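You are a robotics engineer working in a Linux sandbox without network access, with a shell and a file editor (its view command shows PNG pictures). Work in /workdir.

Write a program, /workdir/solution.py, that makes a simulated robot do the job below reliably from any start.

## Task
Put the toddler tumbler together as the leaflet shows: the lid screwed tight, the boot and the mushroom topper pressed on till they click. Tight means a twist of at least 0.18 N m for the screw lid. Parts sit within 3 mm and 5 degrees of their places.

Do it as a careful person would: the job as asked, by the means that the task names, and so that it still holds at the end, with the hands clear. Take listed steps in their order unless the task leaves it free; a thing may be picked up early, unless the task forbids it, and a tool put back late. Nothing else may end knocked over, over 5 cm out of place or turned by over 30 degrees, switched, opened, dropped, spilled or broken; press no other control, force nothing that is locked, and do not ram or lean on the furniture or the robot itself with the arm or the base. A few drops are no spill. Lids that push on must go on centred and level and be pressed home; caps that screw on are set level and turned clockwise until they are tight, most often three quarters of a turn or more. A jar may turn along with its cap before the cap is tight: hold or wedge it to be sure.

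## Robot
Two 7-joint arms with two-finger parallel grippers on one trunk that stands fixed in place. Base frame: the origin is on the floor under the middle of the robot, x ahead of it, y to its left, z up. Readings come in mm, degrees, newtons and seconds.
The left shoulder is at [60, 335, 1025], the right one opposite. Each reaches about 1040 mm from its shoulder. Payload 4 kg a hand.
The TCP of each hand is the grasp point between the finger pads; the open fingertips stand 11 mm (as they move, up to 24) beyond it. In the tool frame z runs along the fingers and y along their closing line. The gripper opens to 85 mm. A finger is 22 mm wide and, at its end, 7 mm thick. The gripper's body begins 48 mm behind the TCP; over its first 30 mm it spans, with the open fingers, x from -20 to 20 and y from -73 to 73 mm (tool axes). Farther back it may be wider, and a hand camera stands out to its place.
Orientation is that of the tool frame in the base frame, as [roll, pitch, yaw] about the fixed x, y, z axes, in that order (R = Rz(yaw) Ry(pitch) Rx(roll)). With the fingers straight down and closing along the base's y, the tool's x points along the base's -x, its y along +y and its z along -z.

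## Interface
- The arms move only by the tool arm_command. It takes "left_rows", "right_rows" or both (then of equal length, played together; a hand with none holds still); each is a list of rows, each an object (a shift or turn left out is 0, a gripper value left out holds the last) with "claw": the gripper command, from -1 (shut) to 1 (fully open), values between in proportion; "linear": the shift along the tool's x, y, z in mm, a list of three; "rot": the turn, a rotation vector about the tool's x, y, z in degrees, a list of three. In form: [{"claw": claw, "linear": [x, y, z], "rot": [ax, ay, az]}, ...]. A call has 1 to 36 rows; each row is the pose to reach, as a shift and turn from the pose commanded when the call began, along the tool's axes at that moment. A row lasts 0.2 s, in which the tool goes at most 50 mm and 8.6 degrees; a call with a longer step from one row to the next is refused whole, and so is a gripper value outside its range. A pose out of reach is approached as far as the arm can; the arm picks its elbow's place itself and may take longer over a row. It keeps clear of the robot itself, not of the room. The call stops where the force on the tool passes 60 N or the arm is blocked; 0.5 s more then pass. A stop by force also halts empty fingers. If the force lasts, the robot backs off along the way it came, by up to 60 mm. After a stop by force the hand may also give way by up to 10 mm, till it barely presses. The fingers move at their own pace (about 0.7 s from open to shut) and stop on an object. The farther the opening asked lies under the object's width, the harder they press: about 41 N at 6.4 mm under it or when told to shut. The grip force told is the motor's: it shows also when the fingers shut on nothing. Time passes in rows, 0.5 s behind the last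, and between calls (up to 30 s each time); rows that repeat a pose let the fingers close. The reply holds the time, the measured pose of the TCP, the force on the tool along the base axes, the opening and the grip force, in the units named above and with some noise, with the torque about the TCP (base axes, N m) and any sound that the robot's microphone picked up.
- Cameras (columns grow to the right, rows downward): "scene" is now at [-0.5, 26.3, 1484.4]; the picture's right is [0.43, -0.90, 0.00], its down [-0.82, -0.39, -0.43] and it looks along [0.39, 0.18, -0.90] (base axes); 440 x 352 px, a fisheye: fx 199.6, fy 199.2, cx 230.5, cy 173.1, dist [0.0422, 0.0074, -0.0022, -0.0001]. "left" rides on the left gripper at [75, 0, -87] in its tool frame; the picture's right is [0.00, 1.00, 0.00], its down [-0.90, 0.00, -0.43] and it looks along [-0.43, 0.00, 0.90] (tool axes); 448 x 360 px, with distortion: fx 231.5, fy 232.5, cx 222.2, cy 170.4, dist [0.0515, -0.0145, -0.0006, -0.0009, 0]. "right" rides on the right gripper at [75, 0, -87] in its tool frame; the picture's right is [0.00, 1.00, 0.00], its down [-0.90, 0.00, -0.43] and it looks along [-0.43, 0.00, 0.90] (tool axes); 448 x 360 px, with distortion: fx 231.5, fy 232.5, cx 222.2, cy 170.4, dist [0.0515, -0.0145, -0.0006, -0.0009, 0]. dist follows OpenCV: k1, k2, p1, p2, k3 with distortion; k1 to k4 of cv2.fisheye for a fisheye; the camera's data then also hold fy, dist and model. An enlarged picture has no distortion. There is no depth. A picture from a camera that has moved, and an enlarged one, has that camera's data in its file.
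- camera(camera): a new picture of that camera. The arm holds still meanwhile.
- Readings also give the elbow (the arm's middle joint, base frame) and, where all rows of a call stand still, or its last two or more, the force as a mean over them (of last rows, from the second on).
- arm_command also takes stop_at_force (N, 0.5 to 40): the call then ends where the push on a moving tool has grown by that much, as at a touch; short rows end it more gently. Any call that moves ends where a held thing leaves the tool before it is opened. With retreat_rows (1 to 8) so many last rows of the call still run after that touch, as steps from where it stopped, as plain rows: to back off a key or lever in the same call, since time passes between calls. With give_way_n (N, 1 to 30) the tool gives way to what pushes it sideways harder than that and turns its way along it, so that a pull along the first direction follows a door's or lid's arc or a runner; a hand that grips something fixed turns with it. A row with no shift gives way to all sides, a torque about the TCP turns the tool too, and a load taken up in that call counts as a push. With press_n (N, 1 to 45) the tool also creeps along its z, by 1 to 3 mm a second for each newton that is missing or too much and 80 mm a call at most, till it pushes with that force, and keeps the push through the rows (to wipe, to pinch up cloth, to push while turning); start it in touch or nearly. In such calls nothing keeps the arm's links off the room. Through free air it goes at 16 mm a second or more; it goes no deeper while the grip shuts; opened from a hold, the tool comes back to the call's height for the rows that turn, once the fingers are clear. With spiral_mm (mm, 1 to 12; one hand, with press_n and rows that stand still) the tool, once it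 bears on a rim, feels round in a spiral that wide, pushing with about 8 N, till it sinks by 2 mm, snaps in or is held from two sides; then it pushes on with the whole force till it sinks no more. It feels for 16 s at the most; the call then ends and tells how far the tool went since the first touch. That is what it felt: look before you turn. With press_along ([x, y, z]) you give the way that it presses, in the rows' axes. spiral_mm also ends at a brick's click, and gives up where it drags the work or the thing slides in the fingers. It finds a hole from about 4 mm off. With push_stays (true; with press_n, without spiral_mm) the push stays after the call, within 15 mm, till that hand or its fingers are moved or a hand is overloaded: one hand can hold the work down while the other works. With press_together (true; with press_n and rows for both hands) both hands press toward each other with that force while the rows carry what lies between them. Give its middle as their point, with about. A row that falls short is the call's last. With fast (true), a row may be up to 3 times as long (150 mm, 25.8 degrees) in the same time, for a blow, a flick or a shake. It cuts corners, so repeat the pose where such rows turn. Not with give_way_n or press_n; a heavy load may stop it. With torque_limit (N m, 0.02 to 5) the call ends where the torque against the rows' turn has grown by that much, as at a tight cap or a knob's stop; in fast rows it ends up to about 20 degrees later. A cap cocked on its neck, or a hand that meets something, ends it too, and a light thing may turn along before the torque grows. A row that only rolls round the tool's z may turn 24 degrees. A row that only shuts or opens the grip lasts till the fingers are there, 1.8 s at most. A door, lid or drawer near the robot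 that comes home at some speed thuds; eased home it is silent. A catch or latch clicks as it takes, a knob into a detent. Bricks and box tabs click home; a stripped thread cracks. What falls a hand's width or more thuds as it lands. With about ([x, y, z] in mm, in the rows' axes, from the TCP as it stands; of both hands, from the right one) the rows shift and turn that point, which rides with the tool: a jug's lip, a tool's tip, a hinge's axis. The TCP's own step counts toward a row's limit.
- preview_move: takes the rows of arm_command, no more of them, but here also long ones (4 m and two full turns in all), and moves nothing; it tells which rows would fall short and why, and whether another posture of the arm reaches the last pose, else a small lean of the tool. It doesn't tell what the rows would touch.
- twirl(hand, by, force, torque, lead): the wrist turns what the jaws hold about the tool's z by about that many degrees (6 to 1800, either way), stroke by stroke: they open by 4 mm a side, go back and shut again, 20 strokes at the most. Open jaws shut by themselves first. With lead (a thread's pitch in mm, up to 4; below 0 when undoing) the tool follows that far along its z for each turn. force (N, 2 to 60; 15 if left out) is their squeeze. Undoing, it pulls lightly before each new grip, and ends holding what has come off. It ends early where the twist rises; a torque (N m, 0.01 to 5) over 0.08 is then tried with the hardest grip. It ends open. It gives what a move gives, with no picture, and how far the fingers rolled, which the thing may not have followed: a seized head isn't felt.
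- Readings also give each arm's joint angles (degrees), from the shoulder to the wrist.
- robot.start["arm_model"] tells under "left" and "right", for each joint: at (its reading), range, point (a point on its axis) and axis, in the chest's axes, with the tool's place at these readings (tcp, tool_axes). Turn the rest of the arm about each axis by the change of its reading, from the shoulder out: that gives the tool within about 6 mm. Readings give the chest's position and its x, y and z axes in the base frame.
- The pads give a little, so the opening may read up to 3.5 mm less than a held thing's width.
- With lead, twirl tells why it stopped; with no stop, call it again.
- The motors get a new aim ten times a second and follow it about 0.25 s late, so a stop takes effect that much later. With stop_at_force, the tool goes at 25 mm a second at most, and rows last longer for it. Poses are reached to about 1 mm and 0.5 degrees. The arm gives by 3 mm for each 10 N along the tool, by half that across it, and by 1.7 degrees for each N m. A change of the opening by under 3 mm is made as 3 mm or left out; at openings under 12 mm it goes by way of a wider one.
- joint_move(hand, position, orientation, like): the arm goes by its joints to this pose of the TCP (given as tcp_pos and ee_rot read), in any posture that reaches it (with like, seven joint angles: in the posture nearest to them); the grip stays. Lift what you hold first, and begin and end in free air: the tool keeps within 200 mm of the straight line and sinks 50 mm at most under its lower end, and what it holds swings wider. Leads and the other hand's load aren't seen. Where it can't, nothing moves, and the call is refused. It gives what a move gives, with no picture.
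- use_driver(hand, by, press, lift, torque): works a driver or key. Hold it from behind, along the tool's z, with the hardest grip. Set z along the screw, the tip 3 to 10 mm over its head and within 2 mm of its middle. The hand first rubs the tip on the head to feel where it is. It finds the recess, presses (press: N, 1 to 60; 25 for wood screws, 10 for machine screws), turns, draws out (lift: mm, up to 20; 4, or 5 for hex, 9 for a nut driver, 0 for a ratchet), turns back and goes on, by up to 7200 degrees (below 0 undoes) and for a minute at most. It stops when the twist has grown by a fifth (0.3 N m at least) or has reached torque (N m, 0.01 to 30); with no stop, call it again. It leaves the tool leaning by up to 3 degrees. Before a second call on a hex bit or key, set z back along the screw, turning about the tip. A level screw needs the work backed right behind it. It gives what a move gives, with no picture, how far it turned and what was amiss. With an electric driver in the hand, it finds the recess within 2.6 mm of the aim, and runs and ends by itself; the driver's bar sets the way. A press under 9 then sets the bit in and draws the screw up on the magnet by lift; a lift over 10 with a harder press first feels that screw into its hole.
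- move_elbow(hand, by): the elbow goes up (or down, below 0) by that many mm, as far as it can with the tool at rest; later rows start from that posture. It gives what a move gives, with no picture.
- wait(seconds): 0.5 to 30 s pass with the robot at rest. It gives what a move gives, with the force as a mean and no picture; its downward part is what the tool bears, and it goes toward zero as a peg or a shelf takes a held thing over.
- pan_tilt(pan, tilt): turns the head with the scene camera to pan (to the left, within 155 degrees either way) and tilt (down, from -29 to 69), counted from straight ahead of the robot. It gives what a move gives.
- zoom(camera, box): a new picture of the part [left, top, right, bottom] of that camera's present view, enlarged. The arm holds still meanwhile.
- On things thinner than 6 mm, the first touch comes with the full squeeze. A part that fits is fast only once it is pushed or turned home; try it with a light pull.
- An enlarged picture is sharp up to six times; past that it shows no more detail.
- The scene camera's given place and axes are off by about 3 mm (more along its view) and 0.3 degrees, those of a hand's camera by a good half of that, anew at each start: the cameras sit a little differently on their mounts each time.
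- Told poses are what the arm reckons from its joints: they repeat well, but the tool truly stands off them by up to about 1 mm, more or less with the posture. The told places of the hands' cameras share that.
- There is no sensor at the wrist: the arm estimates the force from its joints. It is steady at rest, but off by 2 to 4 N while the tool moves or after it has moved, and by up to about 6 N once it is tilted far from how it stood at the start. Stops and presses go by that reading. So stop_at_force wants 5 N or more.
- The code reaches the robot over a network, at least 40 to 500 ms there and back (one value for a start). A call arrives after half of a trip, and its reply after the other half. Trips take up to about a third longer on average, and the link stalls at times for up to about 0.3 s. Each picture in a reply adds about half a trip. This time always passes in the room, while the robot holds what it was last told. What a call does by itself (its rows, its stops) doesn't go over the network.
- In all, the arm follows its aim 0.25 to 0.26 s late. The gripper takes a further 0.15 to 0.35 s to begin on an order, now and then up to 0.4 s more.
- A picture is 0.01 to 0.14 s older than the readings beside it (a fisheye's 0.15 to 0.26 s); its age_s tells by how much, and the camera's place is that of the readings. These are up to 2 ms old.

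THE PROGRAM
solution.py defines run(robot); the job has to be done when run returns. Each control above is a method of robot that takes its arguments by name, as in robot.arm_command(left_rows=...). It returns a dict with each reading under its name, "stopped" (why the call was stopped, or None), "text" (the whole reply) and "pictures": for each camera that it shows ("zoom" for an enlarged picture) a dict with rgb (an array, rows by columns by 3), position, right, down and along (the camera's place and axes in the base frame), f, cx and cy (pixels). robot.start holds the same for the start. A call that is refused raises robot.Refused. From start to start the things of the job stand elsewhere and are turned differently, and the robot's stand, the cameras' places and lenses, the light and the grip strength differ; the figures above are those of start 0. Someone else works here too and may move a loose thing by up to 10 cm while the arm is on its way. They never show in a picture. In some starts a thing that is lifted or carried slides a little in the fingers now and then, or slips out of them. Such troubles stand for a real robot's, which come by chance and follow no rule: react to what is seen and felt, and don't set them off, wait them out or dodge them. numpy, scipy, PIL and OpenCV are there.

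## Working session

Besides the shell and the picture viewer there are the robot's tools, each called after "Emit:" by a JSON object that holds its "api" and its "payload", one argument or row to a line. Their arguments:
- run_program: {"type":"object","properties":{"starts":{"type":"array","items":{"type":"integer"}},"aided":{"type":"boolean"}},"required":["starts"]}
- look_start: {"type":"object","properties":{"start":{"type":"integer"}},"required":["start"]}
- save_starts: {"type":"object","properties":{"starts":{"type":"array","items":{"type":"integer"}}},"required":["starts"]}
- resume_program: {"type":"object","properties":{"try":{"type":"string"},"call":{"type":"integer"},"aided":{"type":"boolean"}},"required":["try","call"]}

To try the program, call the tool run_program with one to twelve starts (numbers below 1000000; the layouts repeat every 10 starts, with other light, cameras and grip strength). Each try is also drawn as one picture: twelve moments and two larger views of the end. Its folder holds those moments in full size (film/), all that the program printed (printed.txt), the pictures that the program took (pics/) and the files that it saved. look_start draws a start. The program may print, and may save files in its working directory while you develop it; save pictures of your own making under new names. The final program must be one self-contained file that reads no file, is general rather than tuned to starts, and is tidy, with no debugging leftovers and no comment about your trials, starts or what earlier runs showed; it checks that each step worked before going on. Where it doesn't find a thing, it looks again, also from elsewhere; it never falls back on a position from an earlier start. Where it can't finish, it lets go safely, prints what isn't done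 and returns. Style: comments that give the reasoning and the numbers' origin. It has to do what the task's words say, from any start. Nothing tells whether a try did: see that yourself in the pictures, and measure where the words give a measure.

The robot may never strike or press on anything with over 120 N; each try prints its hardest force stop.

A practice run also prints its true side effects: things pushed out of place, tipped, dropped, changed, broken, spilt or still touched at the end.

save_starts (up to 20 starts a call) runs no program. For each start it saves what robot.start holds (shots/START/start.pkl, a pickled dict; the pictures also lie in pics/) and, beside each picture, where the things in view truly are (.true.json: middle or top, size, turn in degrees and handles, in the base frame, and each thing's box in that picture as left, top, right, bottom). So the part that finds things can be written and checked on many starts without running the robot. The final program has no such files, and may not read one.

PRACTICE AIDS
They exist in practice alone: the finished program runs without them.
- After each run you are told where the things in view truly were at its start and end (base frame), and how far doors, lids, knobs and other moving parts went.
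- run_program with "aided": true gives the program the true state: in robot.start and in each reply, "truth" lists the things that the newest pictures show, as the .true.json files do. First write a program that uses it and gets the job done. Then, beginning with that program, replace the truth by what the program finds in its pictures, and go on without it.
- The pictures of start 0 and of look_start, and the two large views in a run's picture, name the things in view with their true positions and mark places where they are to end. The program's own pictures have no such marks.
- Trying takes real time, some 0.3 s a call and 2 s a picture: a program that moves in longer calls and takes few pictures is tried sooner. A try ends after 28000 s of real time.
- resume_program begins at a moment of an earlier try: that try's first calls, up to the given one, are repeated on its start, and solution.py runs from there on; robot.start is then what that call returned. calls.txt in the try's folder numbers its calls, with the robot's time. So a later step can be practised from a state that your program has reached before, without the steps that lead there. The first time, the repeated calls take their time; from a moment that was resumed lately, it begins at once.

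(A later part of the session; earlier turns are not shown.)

```bash
cd /workdir && cat src/e_rig.py src/g_fit.py
```

```text
# --------------------------------------------------------------------------------- the robot

SHUT_EMPTY = 3.5  # the thinnest part is 8 mm, and the pads give by up to 3.5
SLACK = 0.8  # idle fingers read up to 0.3 N, and those on soft silicone 2 N or more


class Rig(World):
    """The robot's controls and cameras, with the world kept up to date."""

    def __init__(self, robot):
        super().__init__(robot.start)
        self.robot, self.tool, self.twist, self.gripping = robot, {}, {}, {}
        self.snaps = 0  # snap fits heard to click home, less those heard to pop apart
        self.sounds = 0
        self.read(robot.start)
        self.lens = dict(robot.start["pictures"])
        self.mount = {h: inv(self.tool[h]) @ camera_pose(self.lens[h]) for h in HANDS}
        self.offset = {camera: np.zeros(3) for camera in self.lens}  # true place less told place

    def read(self, reply):
        for h in HANDS if "left_ee_rot" in reply else ():
            rot = Rotation.from_euler("xyz", reply[h + "_ee_rot"], degrees=True).as_matrix()
            self.tool[h] = pose(rot, reply[h + "_tcp_pos"])
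            self.joints[h] = np.array(reply[h + "_joint angles"])
            self.opening[h] = reply[h + "_opening"]
            self.twist[h] = reply[h + "_ft_torque"][2]
            self.gripping[h] = self.opening[h] > SHUT_EMPTY and reply[h + "_grip_force"] > SLACK

    def call(self, control, **arguments):
        try:
            reply = getattr(self.robot, control)(**arguments)
        except self.robot.Refused as refusal:
            raise Refusal(f"{control} was refused: {refusal}") from None
        self.read(reply)
        for line in reply.get("text", "").split("\n"):
            if line.startswith("heard"):
                clicks, pops = line.count("snap") + line.count("click"), line.count("pop")
                self.snaps, self.sounds = self.snaps + clicks - pops, self.sounds + clicks + pops
        for hand, load in list(self.loads.items()):
            if not self.gripping[hand] or self.opening[hand] < load.opening - 6:
                raise Setback(f"the {self.loads.pop(hand).name} slipped out of the fingers")
        return reply

    def rows(self, hand, rows, **options):
        """Play rows; tells why they stopped early, if they did."""
        return self.call("arm_command", **{hand + "_rows": rows}, **options)["stopped"]

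    def persist(self, motion):
        """Make a motion, again if it was cut short for a lost load although none is missing.

        The robot says so whenever a force on the fingers fades, as on silicone or after a press.
        """
        for _ in range(4):
            stopped = motion()
            if "left the tool" not in (stopped or ""):
                break
            self.call("wait", seconds=0.5)
        return stopped

    def move(self, hand, T, step=35.0, turn_step=8.0, **options):
        """Go straight to a pose, step mm in each row of 0.2 s; tells why it stopped, if it did."""
        step = max(step, norm(T[:3, 3] - self.tool[hand][:3, 3]) / 35)  # 36 rows at the most
        return self.persist(lambda: self.rows(
            hand, [{"linear": D[:3, 3].tolist(), "rot": rotvec(D).tolist()}
                   for D in between(self.tool[hand], T, step, turn_step)], **options))

    def settle(self, hand, T, point=np.zeros(3)):
        """Go gently to a pose, and make up for it if a point of the tool is off to the side.

        The joints stick and slip, so the tool stands up to 0.6 mm off its aim, anew after each
        move. Half of a miss is then the aim's, and only that half is to be made up.
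        """
        for share in (1, 0.5, 0.5):
            miss, off = inv(self.tool[hand]) @ T, apply(T, point) - apply(self.tool[hand], point)
            if norm(off[:2]) < 0.6 and abs(off[2]) < 1.5 and norm(rotvec(miss)) < 0.5:
                break
            part = shift(*share * miss[:3, 3]) @ turn(rotvec(miss), share)
            if self.move(hand, self.tool[hand] @ part, 5, 3, stop_at_force=10):
                raise Setback(f"the {hand} hand touched something")

    def grip(self, hand, opening):
        self.rows(hand, [{"claw": min(opening / 42.5 - 1, 1.0)}])

    def swing_to(self, hand, T, q, halvings=3):
        """A joint move. With a load, the robot takes the wrist past straight only in short ones."""
        goal = {"position": T[:3, 3].tolist(), "like": q.tolist(),
                "orientation": Rotation.from_matrix(T[:3, :3]).as_euler("xyz", degrees=True).tolist()}
        try:
            return self.persist(lambda: self.call("joint_move", hand=hand, **goal)["stopped"])
        except Refusal:
            if not halvings:
                raise
        half = (self.joints[hand] + q) / 2
        return (self.swing_to(hand, self.arms[hand].forward(half)[2][0], half, halvings - 1)
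                or self.swing_to(hand, T, q, halvings - 1))

    def travel(self, hand, T, q):
        """Go by a free route to tool pose T in posture q; False if there is none."""
        self.booked[hand] = []
        route = self.route(hand, q)
        for goal in route or ():
            # joint_move keeps near the straight line, so long swings are cut into short legs.
            start = self.joints[hand]
            for leg in np.linspace(start, goal, int(np.abs(goal - start).max() / 70) + 2)[1:]:
                before = self.tool[hand], self.joints[hand]
                P = T if np.allclose(leg, q) else self.arms[hand].forward(leg)[2][0]
                if self.swing_to(hand, P, leg):
                    self.swing_to(hand, *before)
                    raise Setback(f"the {hand} arm met something on its way")
                if np.abs(self.joints[hand] - leg).max() > 45:
                    raise Setback(f"the {hand} arm took another posture than planned")
        return route is not None

    def go(self, options, purpose, untwist=False):
        """Of (cost, hand, run of tool poses), take the cheapest and travel to the run's start."""
        choices = []
        for cost, hand, run in sorted(options, key=lambda option: option[0]):
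            if len(choices) > 5 and cost > choices[5][0]:
                break
            ways = self.ways(hand, run, OTHER[hand])
            if ways:
                total = (cost + ways.cost + norm(ways.first - self.joints[hand], axis=1) / 150
                         + untwist * norm(ways.first[:, [0, 2, 4]], axis=1) / 30 + self.whim(len(ways.cost)))
                choices.append((total.min(), hand, run, ways.first[total.argmin()]))
                choices.sort(key=lambda choice: choice[0])
        for _, hand, run, q in choices[:6]:
            if self.travel(hand, run[0], q):
                self.book(hand, run)
                return hand, run
        raise Setback(f"no way to {purpose}")

    @contextmanager
    def visit(self, hand, opening):
        """Whatever happens in the block, the hand opens after it and backs straight out again."""
        self.grip(hand, opening)
        outside = self.tool[hand]
        try:
            yield
        finally:
            if hand not in self.loads:
                if self.opening[hand] < opening - 3:
                    self.grip(hand, opening)
                depth = (inv(self.tool[hand]) @ outside)[2, 3]
                self.move(hand, self.tool[hand] @ shift(z=depth), 20)

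    def park(self, hand):
        """To the side, clear of the table; untwisted, the arm is out of the head camera's view."""
        home = np.array([330, 480 if hand == "left" else -480, 1080])
        if norm(self.tool[hand][:3, 3] - home) > 20:
            self.go([(0, hand, [shift(*home) @ turn(Z, yaw) @ DOWN]) for yaw in range(0, 360, 60)],
                    f"park the {hand} arm", untwist=self.setbacks < 2)

    def clear_hands(self):
        for hand in HANDS:
            if hand not in self.loads:
                self.park(hand)

    def balls(self):
        centres, radii = (np.concatenate(a) for a in zip(*map(self.arm_balls, HANDS)))
        return centres[radii > 0], radii[radii > 0]

    def enlarge(self, camera, points):
        lens = self.lens[camera]
        eye = self.tool[camera] @ self.mount[camera] if camera in HANDS else camera_pose(lens)
        p = apply(inv(eye), points)
        a = np.minimum(np.arctan2(norm(p[:, :2], axis=1), p[:, 2]), 1.2)
        r = np.tan(a) if camera in HANDS else a  # the head's lens is a fisheye
        uv = unit(p[:, :2]) * (lens["f"] * r * (1 + 0.045 * r * r))[:, None] + (lens["cx"], lens["cy"])
        size = np.array(lens["rgb"].shape[1::-1])
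        low = np.clip(uv.min(0), 0, size - 60)
        box = np.append(low, np.clip(uv.max(0), low + 60, size)).astype(int).tolist()
        return self.call("zoom", camera=camera, box=box)["pictures"]["zoom"]

    def view(self, camera, *regions, doubt=0.0):
        """One picture that shows all the points of some regions."""
        pictures = [self.enlarge(camera, points) for points in regions]
        rgb, f, centre = mosaic(pictures)
        eye = camera_pose(pictures[0]) @ shift(*self.offset[camera])
        return View(rgb, eye, f, centre, self.tool, self.balls(), doubt)

    def calibrate(self, hand):
        """A hand's camera sits up to 3 mm off its told place; its own fingers show by how much."""
        self.grip(hand, 85)
        shape, axes = pads(self.opening[hand]), self.mount[hand][:3, :3]
        view = self.view(hand, apply(self.tool[hand], 1.15 * shape.points))
        view.balls = np.zeros((0, 3)), np.zeros(0)
        # The pads have many parallel edges, and only from about the right distance does a fit
        # settle on the right ones.
        tries = [Body(shape, shift(*depth * axes[:, 2]), carrier=hand) for depth in range(-8, 9, 2)]
        for fingers, doubt in product(tries, (2, 0.5)):
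            fingers.doubt = (doubt, doubt, doubt, 0, 0, 0)
            fit([view], [fingers])
        fingers = max(tries, key=lambda fingers: fingers.seen[0][1])
        if fingers.shows():
            self.offset[hand] -= fingers.pose[:3, 3] @ axes

    def viewpoints(self, hand, target, distances, elevations):
        """Free places to look at a point from: pairs of the line of sight and the tool's pose."""
        eyes = [shift(*target) @ turn(Z, azimuth) @ turn(Y, 90 + elevation) @ turn(Z, 90) @ shift(z=-d)
                for azimuth, elevation, d in product(range(-140, 141, 20), elevations, distances)]
        # The hand rides above its camera, tipped 8 degrees to keep the fingers out of the view.
        tools = [eye @ turn(X, -8) @ inv(self.mount[hand]) for eye in eyes]
        room = self.hand_room(tools, self.body(hand), (), OTHER[hand])
        return [(eye, tool) for eye, tool, r in zip(eyes, tools, room) if r > 25]


# ------------------------------------------------------------------ setting parts on the cup

GAP = 12.0  # a part is lined up this far over the mouth of its mate
APPROACH = 30.0  # and arrives this much higher still
MAX_FUMBLES = 3  # after so many goes with one grip, a part is put down and taken anew


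class Fitter(Handler):
    """Lines a held part up with its mate by sight, sets it on and sees that it sits."""

    def __init__(self, robot):
        super().__init__(robot)
        self.watcher = None  # the hand whose camera is trained on the cup

    def seat(self, name):
        """Where a part rests when it has just been put on, before it is pressed or screwed."""
        base = self.things["boot"][:2, 3]
        return shift(*base, TABLE + SEAT[name] + LID_LOOSE * (name == "lid"))

    def mouth(self, name):
        mate, height = MATE[name]
        return apply(self.things[mate], height * Z)

    def rise(self, name):
        return self.mouth(name)[2] + GAP + APPROACH - self.seat(name)[2, 3]

    def measure(self, hand, good):
        """Fit a load and its mate in pictures from both hands, till their offset is sure."""
        name, held, _ = self.loads[hand]
        mate, mouth, other = MATE[name][0], self.mouth(name), OTHER[hand]
        T = self.tool[hand] @ held
        points = np.vstack([apply(T, SHAPES[name].skin), apply(self.things[mate], SHAPES[mate].skin)])
        region = surround(points[(points[:, 2] > mouth[2] - 45) & (points[:, 2] < T[2, 3] + 55)], 10)
        views = [self.view(hand, region, doubt=0.5)]
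        if self.watcher == other:
            views.append(self.view(other, region, doubt=1.5))
        while True:
            lean = 1.0 * (mate == "straw")
            load = Body(SHAPES[name], held, IN_HAND, hand)
            seat = Body(SHAPES[mate], self.things[mate], (3, 3, 0.5, lean, lean, 0))
            bodies = [load, seat] + self.bodies([name, mate])
            fit(views, bodies)
            offset = load.errors(views[0], mouth) - seat.errors(views[0], mouth)
            directions, doubts, _ = np.linalg.svd(offset[:2])
            if len(views) == 3 or len(views) > 1 and doubts[0] < good:
                break
            self.watcher = self.watch([other], (mouth + T[:3, 3]) / 2, bodies, directions[:, 0])
            views.append(self.view(other, region, doubt=1.5))
        if not load.shows():
            self.find_load(hand)
            raise Setback(f"the {name} has shifted in the fingers")
        if not seat.shows():
            for camera in HANDS:
                self.take_stock(self.view(camera, apply(self.things["boot"], circle(150, 0))), ["boot"])
            raise Setback(f"the {mate} isn't where it was")
        self.loads[hand] = self.loads[hand]._replace(pose=load.pose)
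        if norm(rotvec(inv(held) @ load.pose)) > 10:  # the way down was planned for another grip
            raise Setback(f"the {name} has turned in the fingers")
        seat.pose[2, 3] = self.things[mate][2, 3]  # the table sets that
        if mate != "straw":
            self.shift_cup((seat.pose - self.things[mate])[:3, 3])
        self.things[mate] = seat.pose

    def find_load(self, hand):
        """Look for a load that has moved in the fingers by more than a single fit can follow."""
        load = self.loads[hand]
        region = surround(apply(self.tool[hand] @ load.pose, SHAPES[load.name].skin), 25)
        moves = ([turn(Y, a) for a in range(-40, 41, 8)] + [turn(X, a) for a in (-16, -8, 8, 16)]
                 + [shift(x, 0, z) for x, z in product((-10, 0, 10), repeat=2) if x or z])
        T = self.find([self.view(camera, region, doubt=0.7) for camera in HANDS], load.name,
                      [move @ load.pose for move in moves], IN_HAND, hand)
        if T is None:
            self.fumbles = MAX_FUMBLES
        else:
            self.loads[hand] = load._replace(pose=T)

    def upright(self, hand, height):
        """The tool pose that holds a load upright, on its mate's axis, at a height."""
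        name, held, _ = self.loads[hand]
        now = self.tool[hand] @ held
        return shift(*self.mouth(name)[:2], height) @ swing(now[:3, 2], Z) @ pose(now[:3, :3]) @ inv(held)

    def line_up(self, hand):
        """Measure and move by turns, till the move is no more than the joints' own scatter."""
        name = self.loads[hand].name
        for round_ in range(5):
            self.measure(hand, 0.5 if round_ else 1.2)
            tool, held = self.upright(hand, self.mouth(name)[2] + GAP), self.loads[hand].pose
            miss = inv(self.tool[hand] @ held) @ tool @ held
            self.settle(hand, tool, held[:3, 3])
            if norm(miss[:2, 3]) < 1 + 0.3 * round_ and abs(miss[2, 3]) < 3 and norm(rotvec(miss)) < 2:
                return
        raise Setback(f"the {name} won't line up")

    def set_on(self, hand):
        name = self.loads[hand].name
        for _ in range(3):
            self.line_up(hand)
            above = self.tool[hand]
            if self.lower(hand, self.upright(hand, self.seat(name)[2, 3])) < 4:
                return
            self.move(hand, above, 8)
        raise Setback(f"the {name} doesn't go on")

    def insert(self, name, goals):
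        hand = self.holding(name)
        self.park(OTHER[hand])
        self.watcher, self.fumbles = None, self.fumbles + 1
        self.carry(hand, goals, self.rise(name))
        load = self.loads[hand]
        try:
            self.set_on(hand)
        except Setback:
            if hand in self.loads:  # otherwise it has slipped out, and may have dropped into place
                raise
        load = self.loads.pop(hand, load)
        T = self.tool[hand] @ load.pose
        self.withdraw(hand, load)
        self.confirm(name, T)

    def confirm(self, name, T):
        """See, from where the hands are, that a part left about at pose T sits in its place."""
        self.seated = [part for part in self.seated if part != name]
        self.things.pop(name, None)
        seat = self.seat(name) @ turn(Z, heading(T[:, 0]))
        views = [self.view(hand, upper_part(name, seat, 20), doubt=0.7) for hand in HANDS]
        askew = [seat @ shift(z=up) @ turn(axis, tilt) for up, tilt in ((6, 10), (16, 6), (16, 20))
                 for axis in (X, Y, -X, -Y)]
        for guesses in ([T], [seat] + askew):
            found = self.find(views, name, guesses, (2, 2, 2, 2, 2, 4 * (name == "ring")))
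            if found is not None:
                break
        else:
            raise Setback(f"the {name} isn't on the cup")
        self.things[name] = found
        # A part that has missed its seat rides 10 mm or more too high, or is tilted.
        if (found - seat)[2, 3] > 4.5 or angle(found[:3, 2], Z) > 6:
            self.perched.add(name)
            raise Setback(f"the {name} sits askew")
        self.seated.append(name)
        if name not in ("straw", "topper"):  # these may lean; the others mark the cup's axis
            axis = upper_part(name, found, 0).mean(0) if name == "tumbler" else found[:3, 3]
            for part in self.seated:
                upright = turn(Z, heading(self.things[part][:, 0]))
                self.things[part] = shift(*axis[:2], self.things[part][2, 3]) @ upright

    def inspect(self, name):
        """Go and see whether a part is in its place."""
        T = self.things.get(name, self.seat(name))
        self.watch_part(name, T)
        self.confirm(name, T)
```

```bash
cd /workdir && cat src/f_handle.py
```

```text
# ---------------------------------------------------------------------- finding and fetching

Grip = namedtuple("Grip", "cost width past frame")
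Plan = namedtuple("Plan", "hand width run opening posture")
BACK = 75.0  # the hand starts this far back along its fingers, where its camera sees the part
SPARE = 18.0  # and opens this much wider than the part; half as much where it is crowded
IN_HAND = (2.5, 0.7, 2.5, 1.5, 4, 1.5)  # a load shifts along the pads and turns between them


def pinch(cost, width, past, frame):
    """A grip from a frame's +z side, along its y; the fingertips reach past its origin."""
    return Grip(cost, width, past, frame @ DOWN @ shift(z=past - fingertip(width)))


def round_grips(width, past, *choices):
    """Grips across a round part: height, the hand's tilt from the part's axis, and cost.

    With a negative tilt the hand's camera rides underneath, and sees more of the seat. The large
    tilts are for a part that has fallen over.
    """
    return [pinch(cost, width, past, shift(z=height) @ turn(Y, tilt)) for height, tilt, cost in choices]


def small_grips(width, past, height):
    return round_grips(width, past, *[(height, tilt, (abs(tilt + 15) / 45) ** 1.5)
                                      for tilt in (-20, 0, -40, 20, 40, *range(60, 141, 10),
                                                   *range(-60, -141, -10))])


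def ring_grips():
    """Across a handle: at its root, where the pads just fit, or else lower down or at its tip."""
    grips = []
    for side, flip in product((0, 180), (0, 180)):
        for tilt in (-120, -90, -70, -55, -40, -25, -10, 10, 25, 40, 55, 70, 90, 120):
            # Flipped, the camera looks away from the ring.
            frame = turn(Z, side) @ shift(x=43.5) @ turn(X, tilt) @ turn(Z, flip)
            grips.append(pinch((abs(abs(tilt) - 30) / 35) ** 2 + flip / 150, 8.2, 10, frame))
        for tilt in (-140, -125, -110, -90, -70, -50, 50, 70, 90, 110, 125, 140):
            frame = turn(Z, side) @ shift(64, 0, -22) @ turn(Y, -10) @ turn(Z, 90 + flip)
            grips.append(pinch(2.0, 8.2, 10, frame @ turn(Y, tilt)))
        for spin, tilt in product((0, 90), (-130, 130, 180)):
            frame = turn(Z, side) @ shift(57, 0, -55) @ turn(Y, 23) @ turn(Z, spin + flip)
            grips.append(pinch(4.0, 8.2, 10, frame @ turn(Y, tilt)))
    return grips


GRIPS = {
    "boot": small_grips(65, 8, 18),
    # The palm has to clear the mouth, so the steeper grips sit higher.
    "tumbler": round_grips(58, 14, (80, 65, 0), (80, -65, 0.2), (75, 80, 0.5), (100, 50, 0.5),
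                           (100, -50, 0.5), (100, 30, 1), (100, -30, 1), (100, 0, 1), (75, 95, 2),
                           (70, 115, 3), (70, -115, 3),
                           *product((15, 45, 100), (-130, -90, 90, 130), [4])),
    "ring": ring_grips(),
    "lid": small_grips(57, 7, 12),
    "straw": round_grips(8, 10, *[(170, tilt, (abs(tilt + 25) / 60) ** 2)
                                  for tilt in (-90, -75, -60, -45, -30, -15, 0, 20, 45, 75, 90)],
                         *product((15, 55, 95, 135), (-130, -90, -50, 50, 90, 130), [4])),
    # The topper is about as high as it is wide: where it is hemmed in, it can be taken askew.
    "topper": small_grips(29, 8, 14) + [
        pinch(6, 29, 8, shift(z=14) @ turn(X, skew) @ turn(Y, tilt))
        for skew, tilt in product((-60, -30, 30, 60, 90), range(0, 360, 30))],
}
# Silicone parts are squeezed by only so much: a full grip would squash them out of shape.
SQUEEZE = {"boot": 8.0, "topper": 6.0}
# Tilts at which a part can be let go on the table. A hand turns a small part by some 110 degrees
# at a time, so one that has fallen on its head is first laid on its side.
SET_DOWN = {"boot": (0, 20, 40, 90), "tumbler": (0, 90), "ring": (66.8, 180),
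            "lid": (0, 20, 40, 90, 180), "straw": (90,), "topper": (0, 15, 65, 70, 75, 122, 180)}
FIXTURES = ("leaflet", "stand", "holder")


def surround(points, margin):
    return corners(points.min(0) - margin, points.max(0) + margin)


def upper_part(name, T, margin):
    """A region round the top 90 mm of a part, which is all that shows of it on the cup."""
    points = apply(T, SHAPES[name].skin)
    return surround(points[points[:, 2] > points[:, 2].max() - 90], margin)


def as_held(name, T):
    """The fingers centre a round part at pose T; its x is then taken along their closing line."""
    if name == "ring":
        return T
    return shift(y=-apply(T, SHAPES[name].middle)[1]) @ T @ turn(Z, heading(T[1]))


def crowding(room):
    return (max(22 - room, 0) / 12) ** 2


class Handler(Rig):
    """Finds things on the table, picks them up and puts them down."""

    def __init__(self, robot):
        super().__init__(robot)
        self.seated = []  # the parts that make up the cup so far
        self.perched = set()  # parts that rest askew on the cup
        self.fumbles = 0  # goes at fitting the part that is held

    def bodies(self, but=()):
        """All the things as they are taken to be, for a fit to tell what hides what."""
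        return ([Body(SHAPES[name], T) for name, T in self.things.items() if name not in but]
                + [Body(SHAPES[load.name], load.pose, None, hand)
                   for hand, load in self.loads.items() if load.name not in but])

    def find(self, views, name, guesses, doubt, carrier=None, least=0.5):
        """The best pose of a thing that is fitted from each of some guesses, if it shows."""
        bodies = [Body(SHAPES[name], T, doubt, carrier) for T in guesses]
        for body in bodies:
            fit(views, [body] + self.bodies([name]))
        best = max(bodies, key=lambda body: body.support(least))
        return best.pose if best.shows(least) else None

    def shift_cup(self, by):
        for name in self.seated + list(self.perched):
            self.things[name] = shift(*by[:2]) @ self.things[name]

    def find_cup(self, view, known):
        """Follow the half-built cup if it has been moved, and its handles if it was turned."""
        cup = search(view, "cup", known, self.edges)
        if cup is not None and norm((cup - self.things["boot"])[:2, 3]) > 10:
            self.shift_cup((cup - self.things["boot"])[:3, 3])
            if "ring" in self.seated:
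                turns = [self.things["ring"] @ turn(Z, yaw) for yaw in range(0, 180, 10)]
                ring = self.find([view], "ring", turns, (0, 0, 0, 0, 0, 6), least=0.3)
                self.things["ring"] = turns[0] if ring is None else ring

    def take_stock(self, view, names):
        """Update the named things from a view. One that doesn't show keeps its last place."""
        cup = self.seated + list(self.perched) if len(self.seated) > 1 or self.perched else []
        known = {load.name: self.tool[hand] @ load.pose for hand, load in self.loads.items()}
        known.update({name: T for name, T in self.things.items() if name not in (*names, *cup)})
        if "tumbler" in self.seated and "boot" in names:
            self.find_cup(view, known)
        known.update({name: self.things[name] for name in cup})
        # Plain things come first, as they cover up what might pass for the faint, white lid.
        for name in FIXTURES + ("tumbler", "boot", "ring", "topper", "straw", "lid"):
            if name in names and name not in known:
                T = search(view, name, known, self.edges)
                if T is not None:
                    known[name] = self.things[name] = T

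    def survey(self, wanted):
        """Look over the table from the head, and with a hand for what is hidden from there."""
        view = self.view("scene", *[corners((470, y - 230, TABLE), (1050, y + 230, TABLE))
                                    for y in (410, 0, -410)])
        if self.room.pop("unseen", None):
            self.edges = table_edges(view)
        self.take_stock(view, FIXTURES + PARTS)
        for x, y in product((600, 800), (0, 260, -260, 460, -460)):
            missing = [name for name in wanted if name not in self.things and not self.holding(name)]
            if not missing:
                break
            options = [(0, hand, [tool]) for hand in HANDS if hand not in self.loads
                       for _, tool in self.viewpoints(hand, (x, y, TABLE), (340,), (55, 70))]
            try:
                hand, _ = self.go(options, "look over the table")
            except Setback:
                continue
            self.take_stock(self.view(hand, shift(x, y, TABLE)[:3, 3] + circle(170, 0)), missing)
            self.park(hand)

    def watch(self, hands, point, bodies, across=np.zeros(2), elevations=(15, 30, 45)):
        """Train a hand's camera on a point, to see some bodies there and along a direction."""
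        options = []
        for hand in hands:
            centres, radii = self.arm_balls(OTHER[hand])
            balls = centres[radii > 0], radii[radii > 0]
            for eye, tool in self.viewpoints(hand, point, (200, 270), elevations):
                away = norm(eye[:3, 3] - point)
                sight = Sight(eye, 2 * away, (100, 80), (200, 160), self.tool, balls)
                shown = [len(outline(sight, body, bodies)[0]) for body in bodies if body.doubt]
                cost = 3 * (unit(eye[:2, 2]) @ across) ** 2 + away / 200 - eye[2, 2]
                options.append((cost, shown, hand, [tool]))
        most = np.max([option[1] for option in options], axis=0) + 1 if options else 1
        return self.go([(cost + 3 * (1 - min(shown / most)), hand, run)
                        for cost, shown, hand, run in options], "take a close look")[0]

    def watch_part(self, name, T, **options):
        """Train the better placed hand's camera on a part that is thought to be at pose T."""
        return self.watch(HANDS, upper_part(name, T, 0).mean(0),
                          [Body(SHAPES[name], T, IN_HAND)] + self.bodies([name]), **options)

    def holding(self, name):
        return next((hand for hand, load in self.loads.items() if load.name == name), None)

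    def on_table(self, name):
        return apply(self.things[name], SHAPES[name].points)[:, 2].min() < TABLE + 3

    def look_closely(self, hand, name):
        """Measure a loose part with a hand's camera; tells whether it lay about as thought."""
        old, shape = self.things[name], SHAPES[name]
        view = self.view(hand, surround(apply(old, shape.points), 25))
        others = {other: T for other, T in self.things.items() if other != name}
        # The search misses what is off the table, or seen end on with little of its colour.
        as_before = self.find([view], name, [old], (4, 4, 0.5, 0.7, 0.7, 0))
        anew = search(view, name, others, self.edges) if as_before is None or self.on_table(name) else None
        new = as_before if anew is None else anew
        if new is None:
            del self.things[name]
            self.perched.discard(name)
            raise Setback(f"the {name} is no longer where it was")
        by = (apply(new, shape.middle) - apply(old, shape.middle)) * (1, 1, 0)
        same = norm(by) < 15 and norm(rotvec(inv(old) @ new)) < 12
        if same and name not in self.perched:
            # That much is the head camera's error, and the neighbours share it.
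            self.offset["scene"] += by @ camera_pose(self.lens["scene"])[:3, :3]
            for other in self.things:
                if other not in self.seated or len(self.seated) == 1:
                    self.things[other] = shift(*by) @ self.things[other]
        self.things[name] = new
        return same

    def picks(self, name, grip, lift):
        """The free ways to take a part with a grip: cost, [start, grip, lifted] and opening."""
        T, shape = self.things[name], SHAPES[name]
        if name == "ring":
            spins = [0]
        elif abs(T[2, 2]) > 0.95 or abs(grip.frame[2, 1]) > 0.1:
            spins = range(0, 360, 20)
        else:  # about the axis of a lying part: the closing line level, or slanted for more reach
            spins = [heading(T[2]) + side + slant for side in (0, 180) for slant in (0, -12, 12, -24, 24)]
        for spin in spins:
            tool = T @ turn(Z, spin) @ grip.frame
            for spare in (SPARE, SPARE / 2) if tool[2, 2] < -0.2 else ():
                # Open or shut, the fingertips stay 1.5 mm over the table.
                balls = np.vstack([hand_balls(grip.width + spare), hand_balls(grip.width)[:24]])
                lowest = (apply(tool, balls[:, :3])[:, 2] - balls[:, 3]).min()
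                short = max(TABLE + 1.5 - lowest, 0) / -tool[2, 2]
                at = tool @ shift(z=-short)
                run = [at @ shift(z=-BACK), at, shift(z=lift) @ at]
                clear = distance(shape.solids, apply(inv(T) @ at, balls[:-24, :3])) - balls[:-24, 3]
                if short > grip.past - 1.5 or clear.min() < 1:
                    continue
                room = self.run_room(run, balls[:-24], (name, "table"))
                if room > 2.5:
                    yield (crowding(room) + short / 5 + (angle(at[:3, 2], -Z) / 60) ** 4
                           + abs(at[2, 1]) * (name != "ring") + (spare < SPARE)), run, grip.width + spare
                    break

    def placings(self, name, held, width, goals, rise):
        """The free ways to set a load down: cost, hand and [above, down, backed off]."""
        wide, options = hand_balls(width + SPARE), []
        for cost, goal in goals:
            tool = goal @ inv(held)
            run = [shift(z=rise) @ tool, tool, tool @ shift(z=-BACK)]
            if self.hand_room(run[1:], wide, self.things).min() > 1:
                room = self.run_room(run, wide, (name, "table"))
                # A hand that leans over to the other's side leaves that no place to look from.
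                options += [(cost + crowding(room) + 4 * max(side * tool[1, 2] + 0.15, 0), hand, run)
                            for hand, side in zip(HANDS, (1, -1)) if room > 2]
        return options

    def plan(self, name, goals, rise):
        """The hand, run, opening and posture that best suit both the picking and a goal."""
        skin = apply(self.things[name], SHAPES[name].skin)
        lift = next((z for z in (45, 75, 110) if self.room_at(skin + z * Z, skip=[name]).min() > 22), 200)
        least, best = np.inf, None

        def postures(hand, options):
            return [(cost + extra, first, last, rest) for cost, *rest in options if cost < least
                    for ways in [self.ways(hand, rest[0])] if ways for first, last, extra in zip(*ways)]

        for grip in sorted(GRIPS[name], key=lambda grip: grip.cost):
            picks = list(self.picks(name, grip, lift)) if grip.cost < least else []
            if not picks:
                continue
            held = as_held(name, inv(min(picks, key=lambda pick: pick[0])[1][1]) @ self.things[name])
            placings = self.placings(name, held, grip.width, goals, rise)
            for hand in HANDS:
                starts = placings and hand not in self.loads and postures(hand, picks)
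                ends = starts and postures(hand, [(c, run) for c, h, run in placings if h == hand])
                if ends:
                    (costs, firsts, lasts, rest), (more, arrivals, _, _) = zip(*starts), zip(*ends)
                    # The less the joints turn with the load, the shorter and lower its way.
                    total = (np.add.outer(costs, more) + cdist(lasts, arrivals) / 150).min(1)
                    total += grip.cost + norm(firsts - self.joints[hand], axis=1) / 500
                    total += self.whim(1) + self.whim(len(total))
                    i = total.argmin()
                    if total[i] < least:
                        least, best = total[i], Plan(hand, grip.width, *rest[i], firsts[i])
        return best

    def fetch(self, name, goals, rise):
        """Pick a part up in a way that lets it go to one of the goals; False if there is none."""
        for looks in range(4):
            plan = self.plan(name, goals, rise)
            if plan is None:
                # The head's picture is too coarse to be sure how a fallen part lies.
                if looks or self.look_closely(
                        self.watch_part(name, self.things[name], elevations=(50, 70)), name):
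                    return False
                continue
            self.park(OTHER[plan.hand])
            self.grip(plan.hand, plan.opening)
            if not self.travel(plan.hand, plan.run[0], plan.posture):
                raise Setback(f"no free way to the {name}")
            grip = inv(self.things[name]) @ plan.run[1]
            if self.look_closely(plan.hand, name):
                self.take(name, plan, self.things[name] @ grip)
                return True
        raise Setback(f"the {name} keeps moving")

    def last_look(self, hand, name, tool):
        """Make sure that a part is still there, just before the fingers go round it."""
        view = self.view(hand, apply(tool, corners((-35, -45, -10), (35, 45, 30))))
        if self.find([view], name, [self.things[name]], (1.5, 1.5, 1, 1, 1, 1), least=0.4) is None:
            raise Setback(f"the {name} was moved at the last moment")

    def take(self, name, plan, tool):
        hand, width, lift = plan.hand, plan.width, (plan.run[2] - plan.run[1])[2, 3]
        with self.visit(hand, plan.opening):
            if not self.move(hand, tool @ shift(z=-35), 5, stop_at_force=9):
                self.last_look(hand, name, tool)
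                self.move(hand, tool, 4, stop_at_force=9)
            if norm((self.tool[hand] - tool)[:3, 3]) > 4:
                raise Setback(f"the fingers met something on their way to the {name}")
            squeeze = SQUEEZE.get(name, 0)
            self.grip(hand, width - squeeze if squeeze else 0)
            # The pads give by up to 3.5 mm, and a rod that lies askew reads wider.
            if not (self.gripping[hand] and -4.7 - squeeze < self.opening[hand] - width < 5):
                raise Setback(f"the fingers didn't close on the {name}")
            held = as_held(name, inv(self.tool[hand]) @ self.things.pop(name))
            self.loads[hand], self.fumbles = Load(name, held, self.opening[hand]), 0
            self.perched.discard(name)
            self.move(hand, shift(z=lift) @ self.tool[hand], 12)

    def carry(self, hand, goals, rise):
        """Bring a load over the best of its goals; gives the run down and back off."""
        name, held, opening = self.loads[hand]
        options = self.placings(name, held, opening + SQUEEZE.get(name, 0), goals, rise)
        return self.go([o for o in options if o[1] == hand], f"bring the {name} to its place")[1]

    def lower(self, hand, tool):
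        """Go down to a tool pose and 3 mm on, or till something bears; tells the height left."""
        end = shift(z=-3) @ tool
        while (self.tool[hand] - end)[2, 3] > 1.5:
            # In short stretches, each from the measured pose, so that no drift adds up. The
            # force is off by up to 4 N in motion, and the stop comes 0.25 s late.
            left = max((self.tool[hand] - end)[2, 3] - 45, 0)
            if self.move(hand, shift(z=left) @ end, 2, stop_at_force=7) or not left:
                break
        return (self.tool[hand] - tool)[2, 3]

    def withdraw(self, hand, load):
        """Open the fingers from a load, and take them back."""
        self.grip(hand, load.opening + SQUEEZE.get(load.name, 0) + SPARE)
        self.move(hand, self.tool[hand] @ shift(z=-BACK), 15)
        self.booked[hand] = []

    def release(self, hand):
        load = self.loads.pop(hand)
        self.things[load.name] = self.tool[hand] @ load.pose
        self.withdraw(hand, load)

    def site_cost(self, name, places):
        """How badly places on the table suit a part: for reach, and for room all round."""
        near, far = np.sort([norm(places[:, :2] - arm.shoulder[:2], axis=1)
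                             for arm in self.arms.values()], axis=0)
        # An upright hand over the topper reaches 670 mm from its shoulder. Both work at the boot.
        size = SHAPES[name].radius
        faults = [(near - 630) / 25, (far - 700) / 40 * (name == "boot"),
                  (self.edges[0] + 55 + size - places[:, 0]) / 25]
        for other, T in self.things.items():
            if other != name:
                tall = other in ("straw", "stand", "leaflet", "boot")
                gap = distance(SHAPES[other].solids, apply(inv(T), places + 20 * Z)) - size
                faults.append((95 - gap) / 30 if tall else (35 - gap) / 12)
        return (np.maximum(faults, 0) ** 2).sum(0)

    def clear_spots(self, name, hands=HANDS):
        """Goals for putting a part down within each hand's reach, the more upright the better."""
        places = np.array(list(product(range(520, 721, 15), range(-450, 451, 15), [TABLE])))
        costs = (self.site_cost(name, places) + norm(places[:, :2] - (590, 0), axis=1) / 300
                 + self.whim(len(places)))
        best = {(costs + np.maximum(norm(places[:, :2] - self.arms[hand].shoulder[:2], axis=1) - 660, 0)
                 / 20).argmin() for hand in hands}
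        shape = SHAPES[name]
        rests = [(tilt, shape.on_table(turn(X, side * tilt) @ shift(*-shape.middle)))
                 for tilt in SET_DOWN[name] for side in ((1, -1) if tilt else (1,))]
        return [(costs[i] + tilt / 20, shift(*places[i, :2]) @ turn(Z, yaw) @ rest)
                for i, (tilt, rest), yaw in product(best, rests, range(0, 360, 20))]

    def put_down(self, hand):
        self.lower(hand, self.carry(hand, self.clear_spots(self.loads[hand].name, [hand]), 40)[1])
        self.release(hand)

    def in_the_way(self, name):
        """The loose parts round one, nearest first, if it could be had without them."""
        skin = apply(self.things[name], SHAPES[name].skin)
        gaps = {other: distance(SHAPES[other].solids, apply(inv(T), skin)).min()
                for other, T in self.things.items() if other in PARTS
                and other not in [name, *self.seated, *self.perched]}
        near = sorted((other for other in gaps if gaps[other] < 100), key=gaps.get)
        with self.suppose(**dict.fromkeys(near)):
            return near if near and self.plan(name, self.clear_spots(name), 40) else []

    def relocate(self, name):
        """Move a part to a clear spot or, if it is hemmed in, a loose part beside it instead."""
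        if not (self.holding(name) or self.fetch(name, self.clear_spots(name), 40)
                or any(self.fetch(part, self.clear_spots(part), 40) for part in self.in_the_way(name))):
            raise Setback(f"neither hand can get at the {name}")
        self.put_down(next(iter(self.loads)))
```

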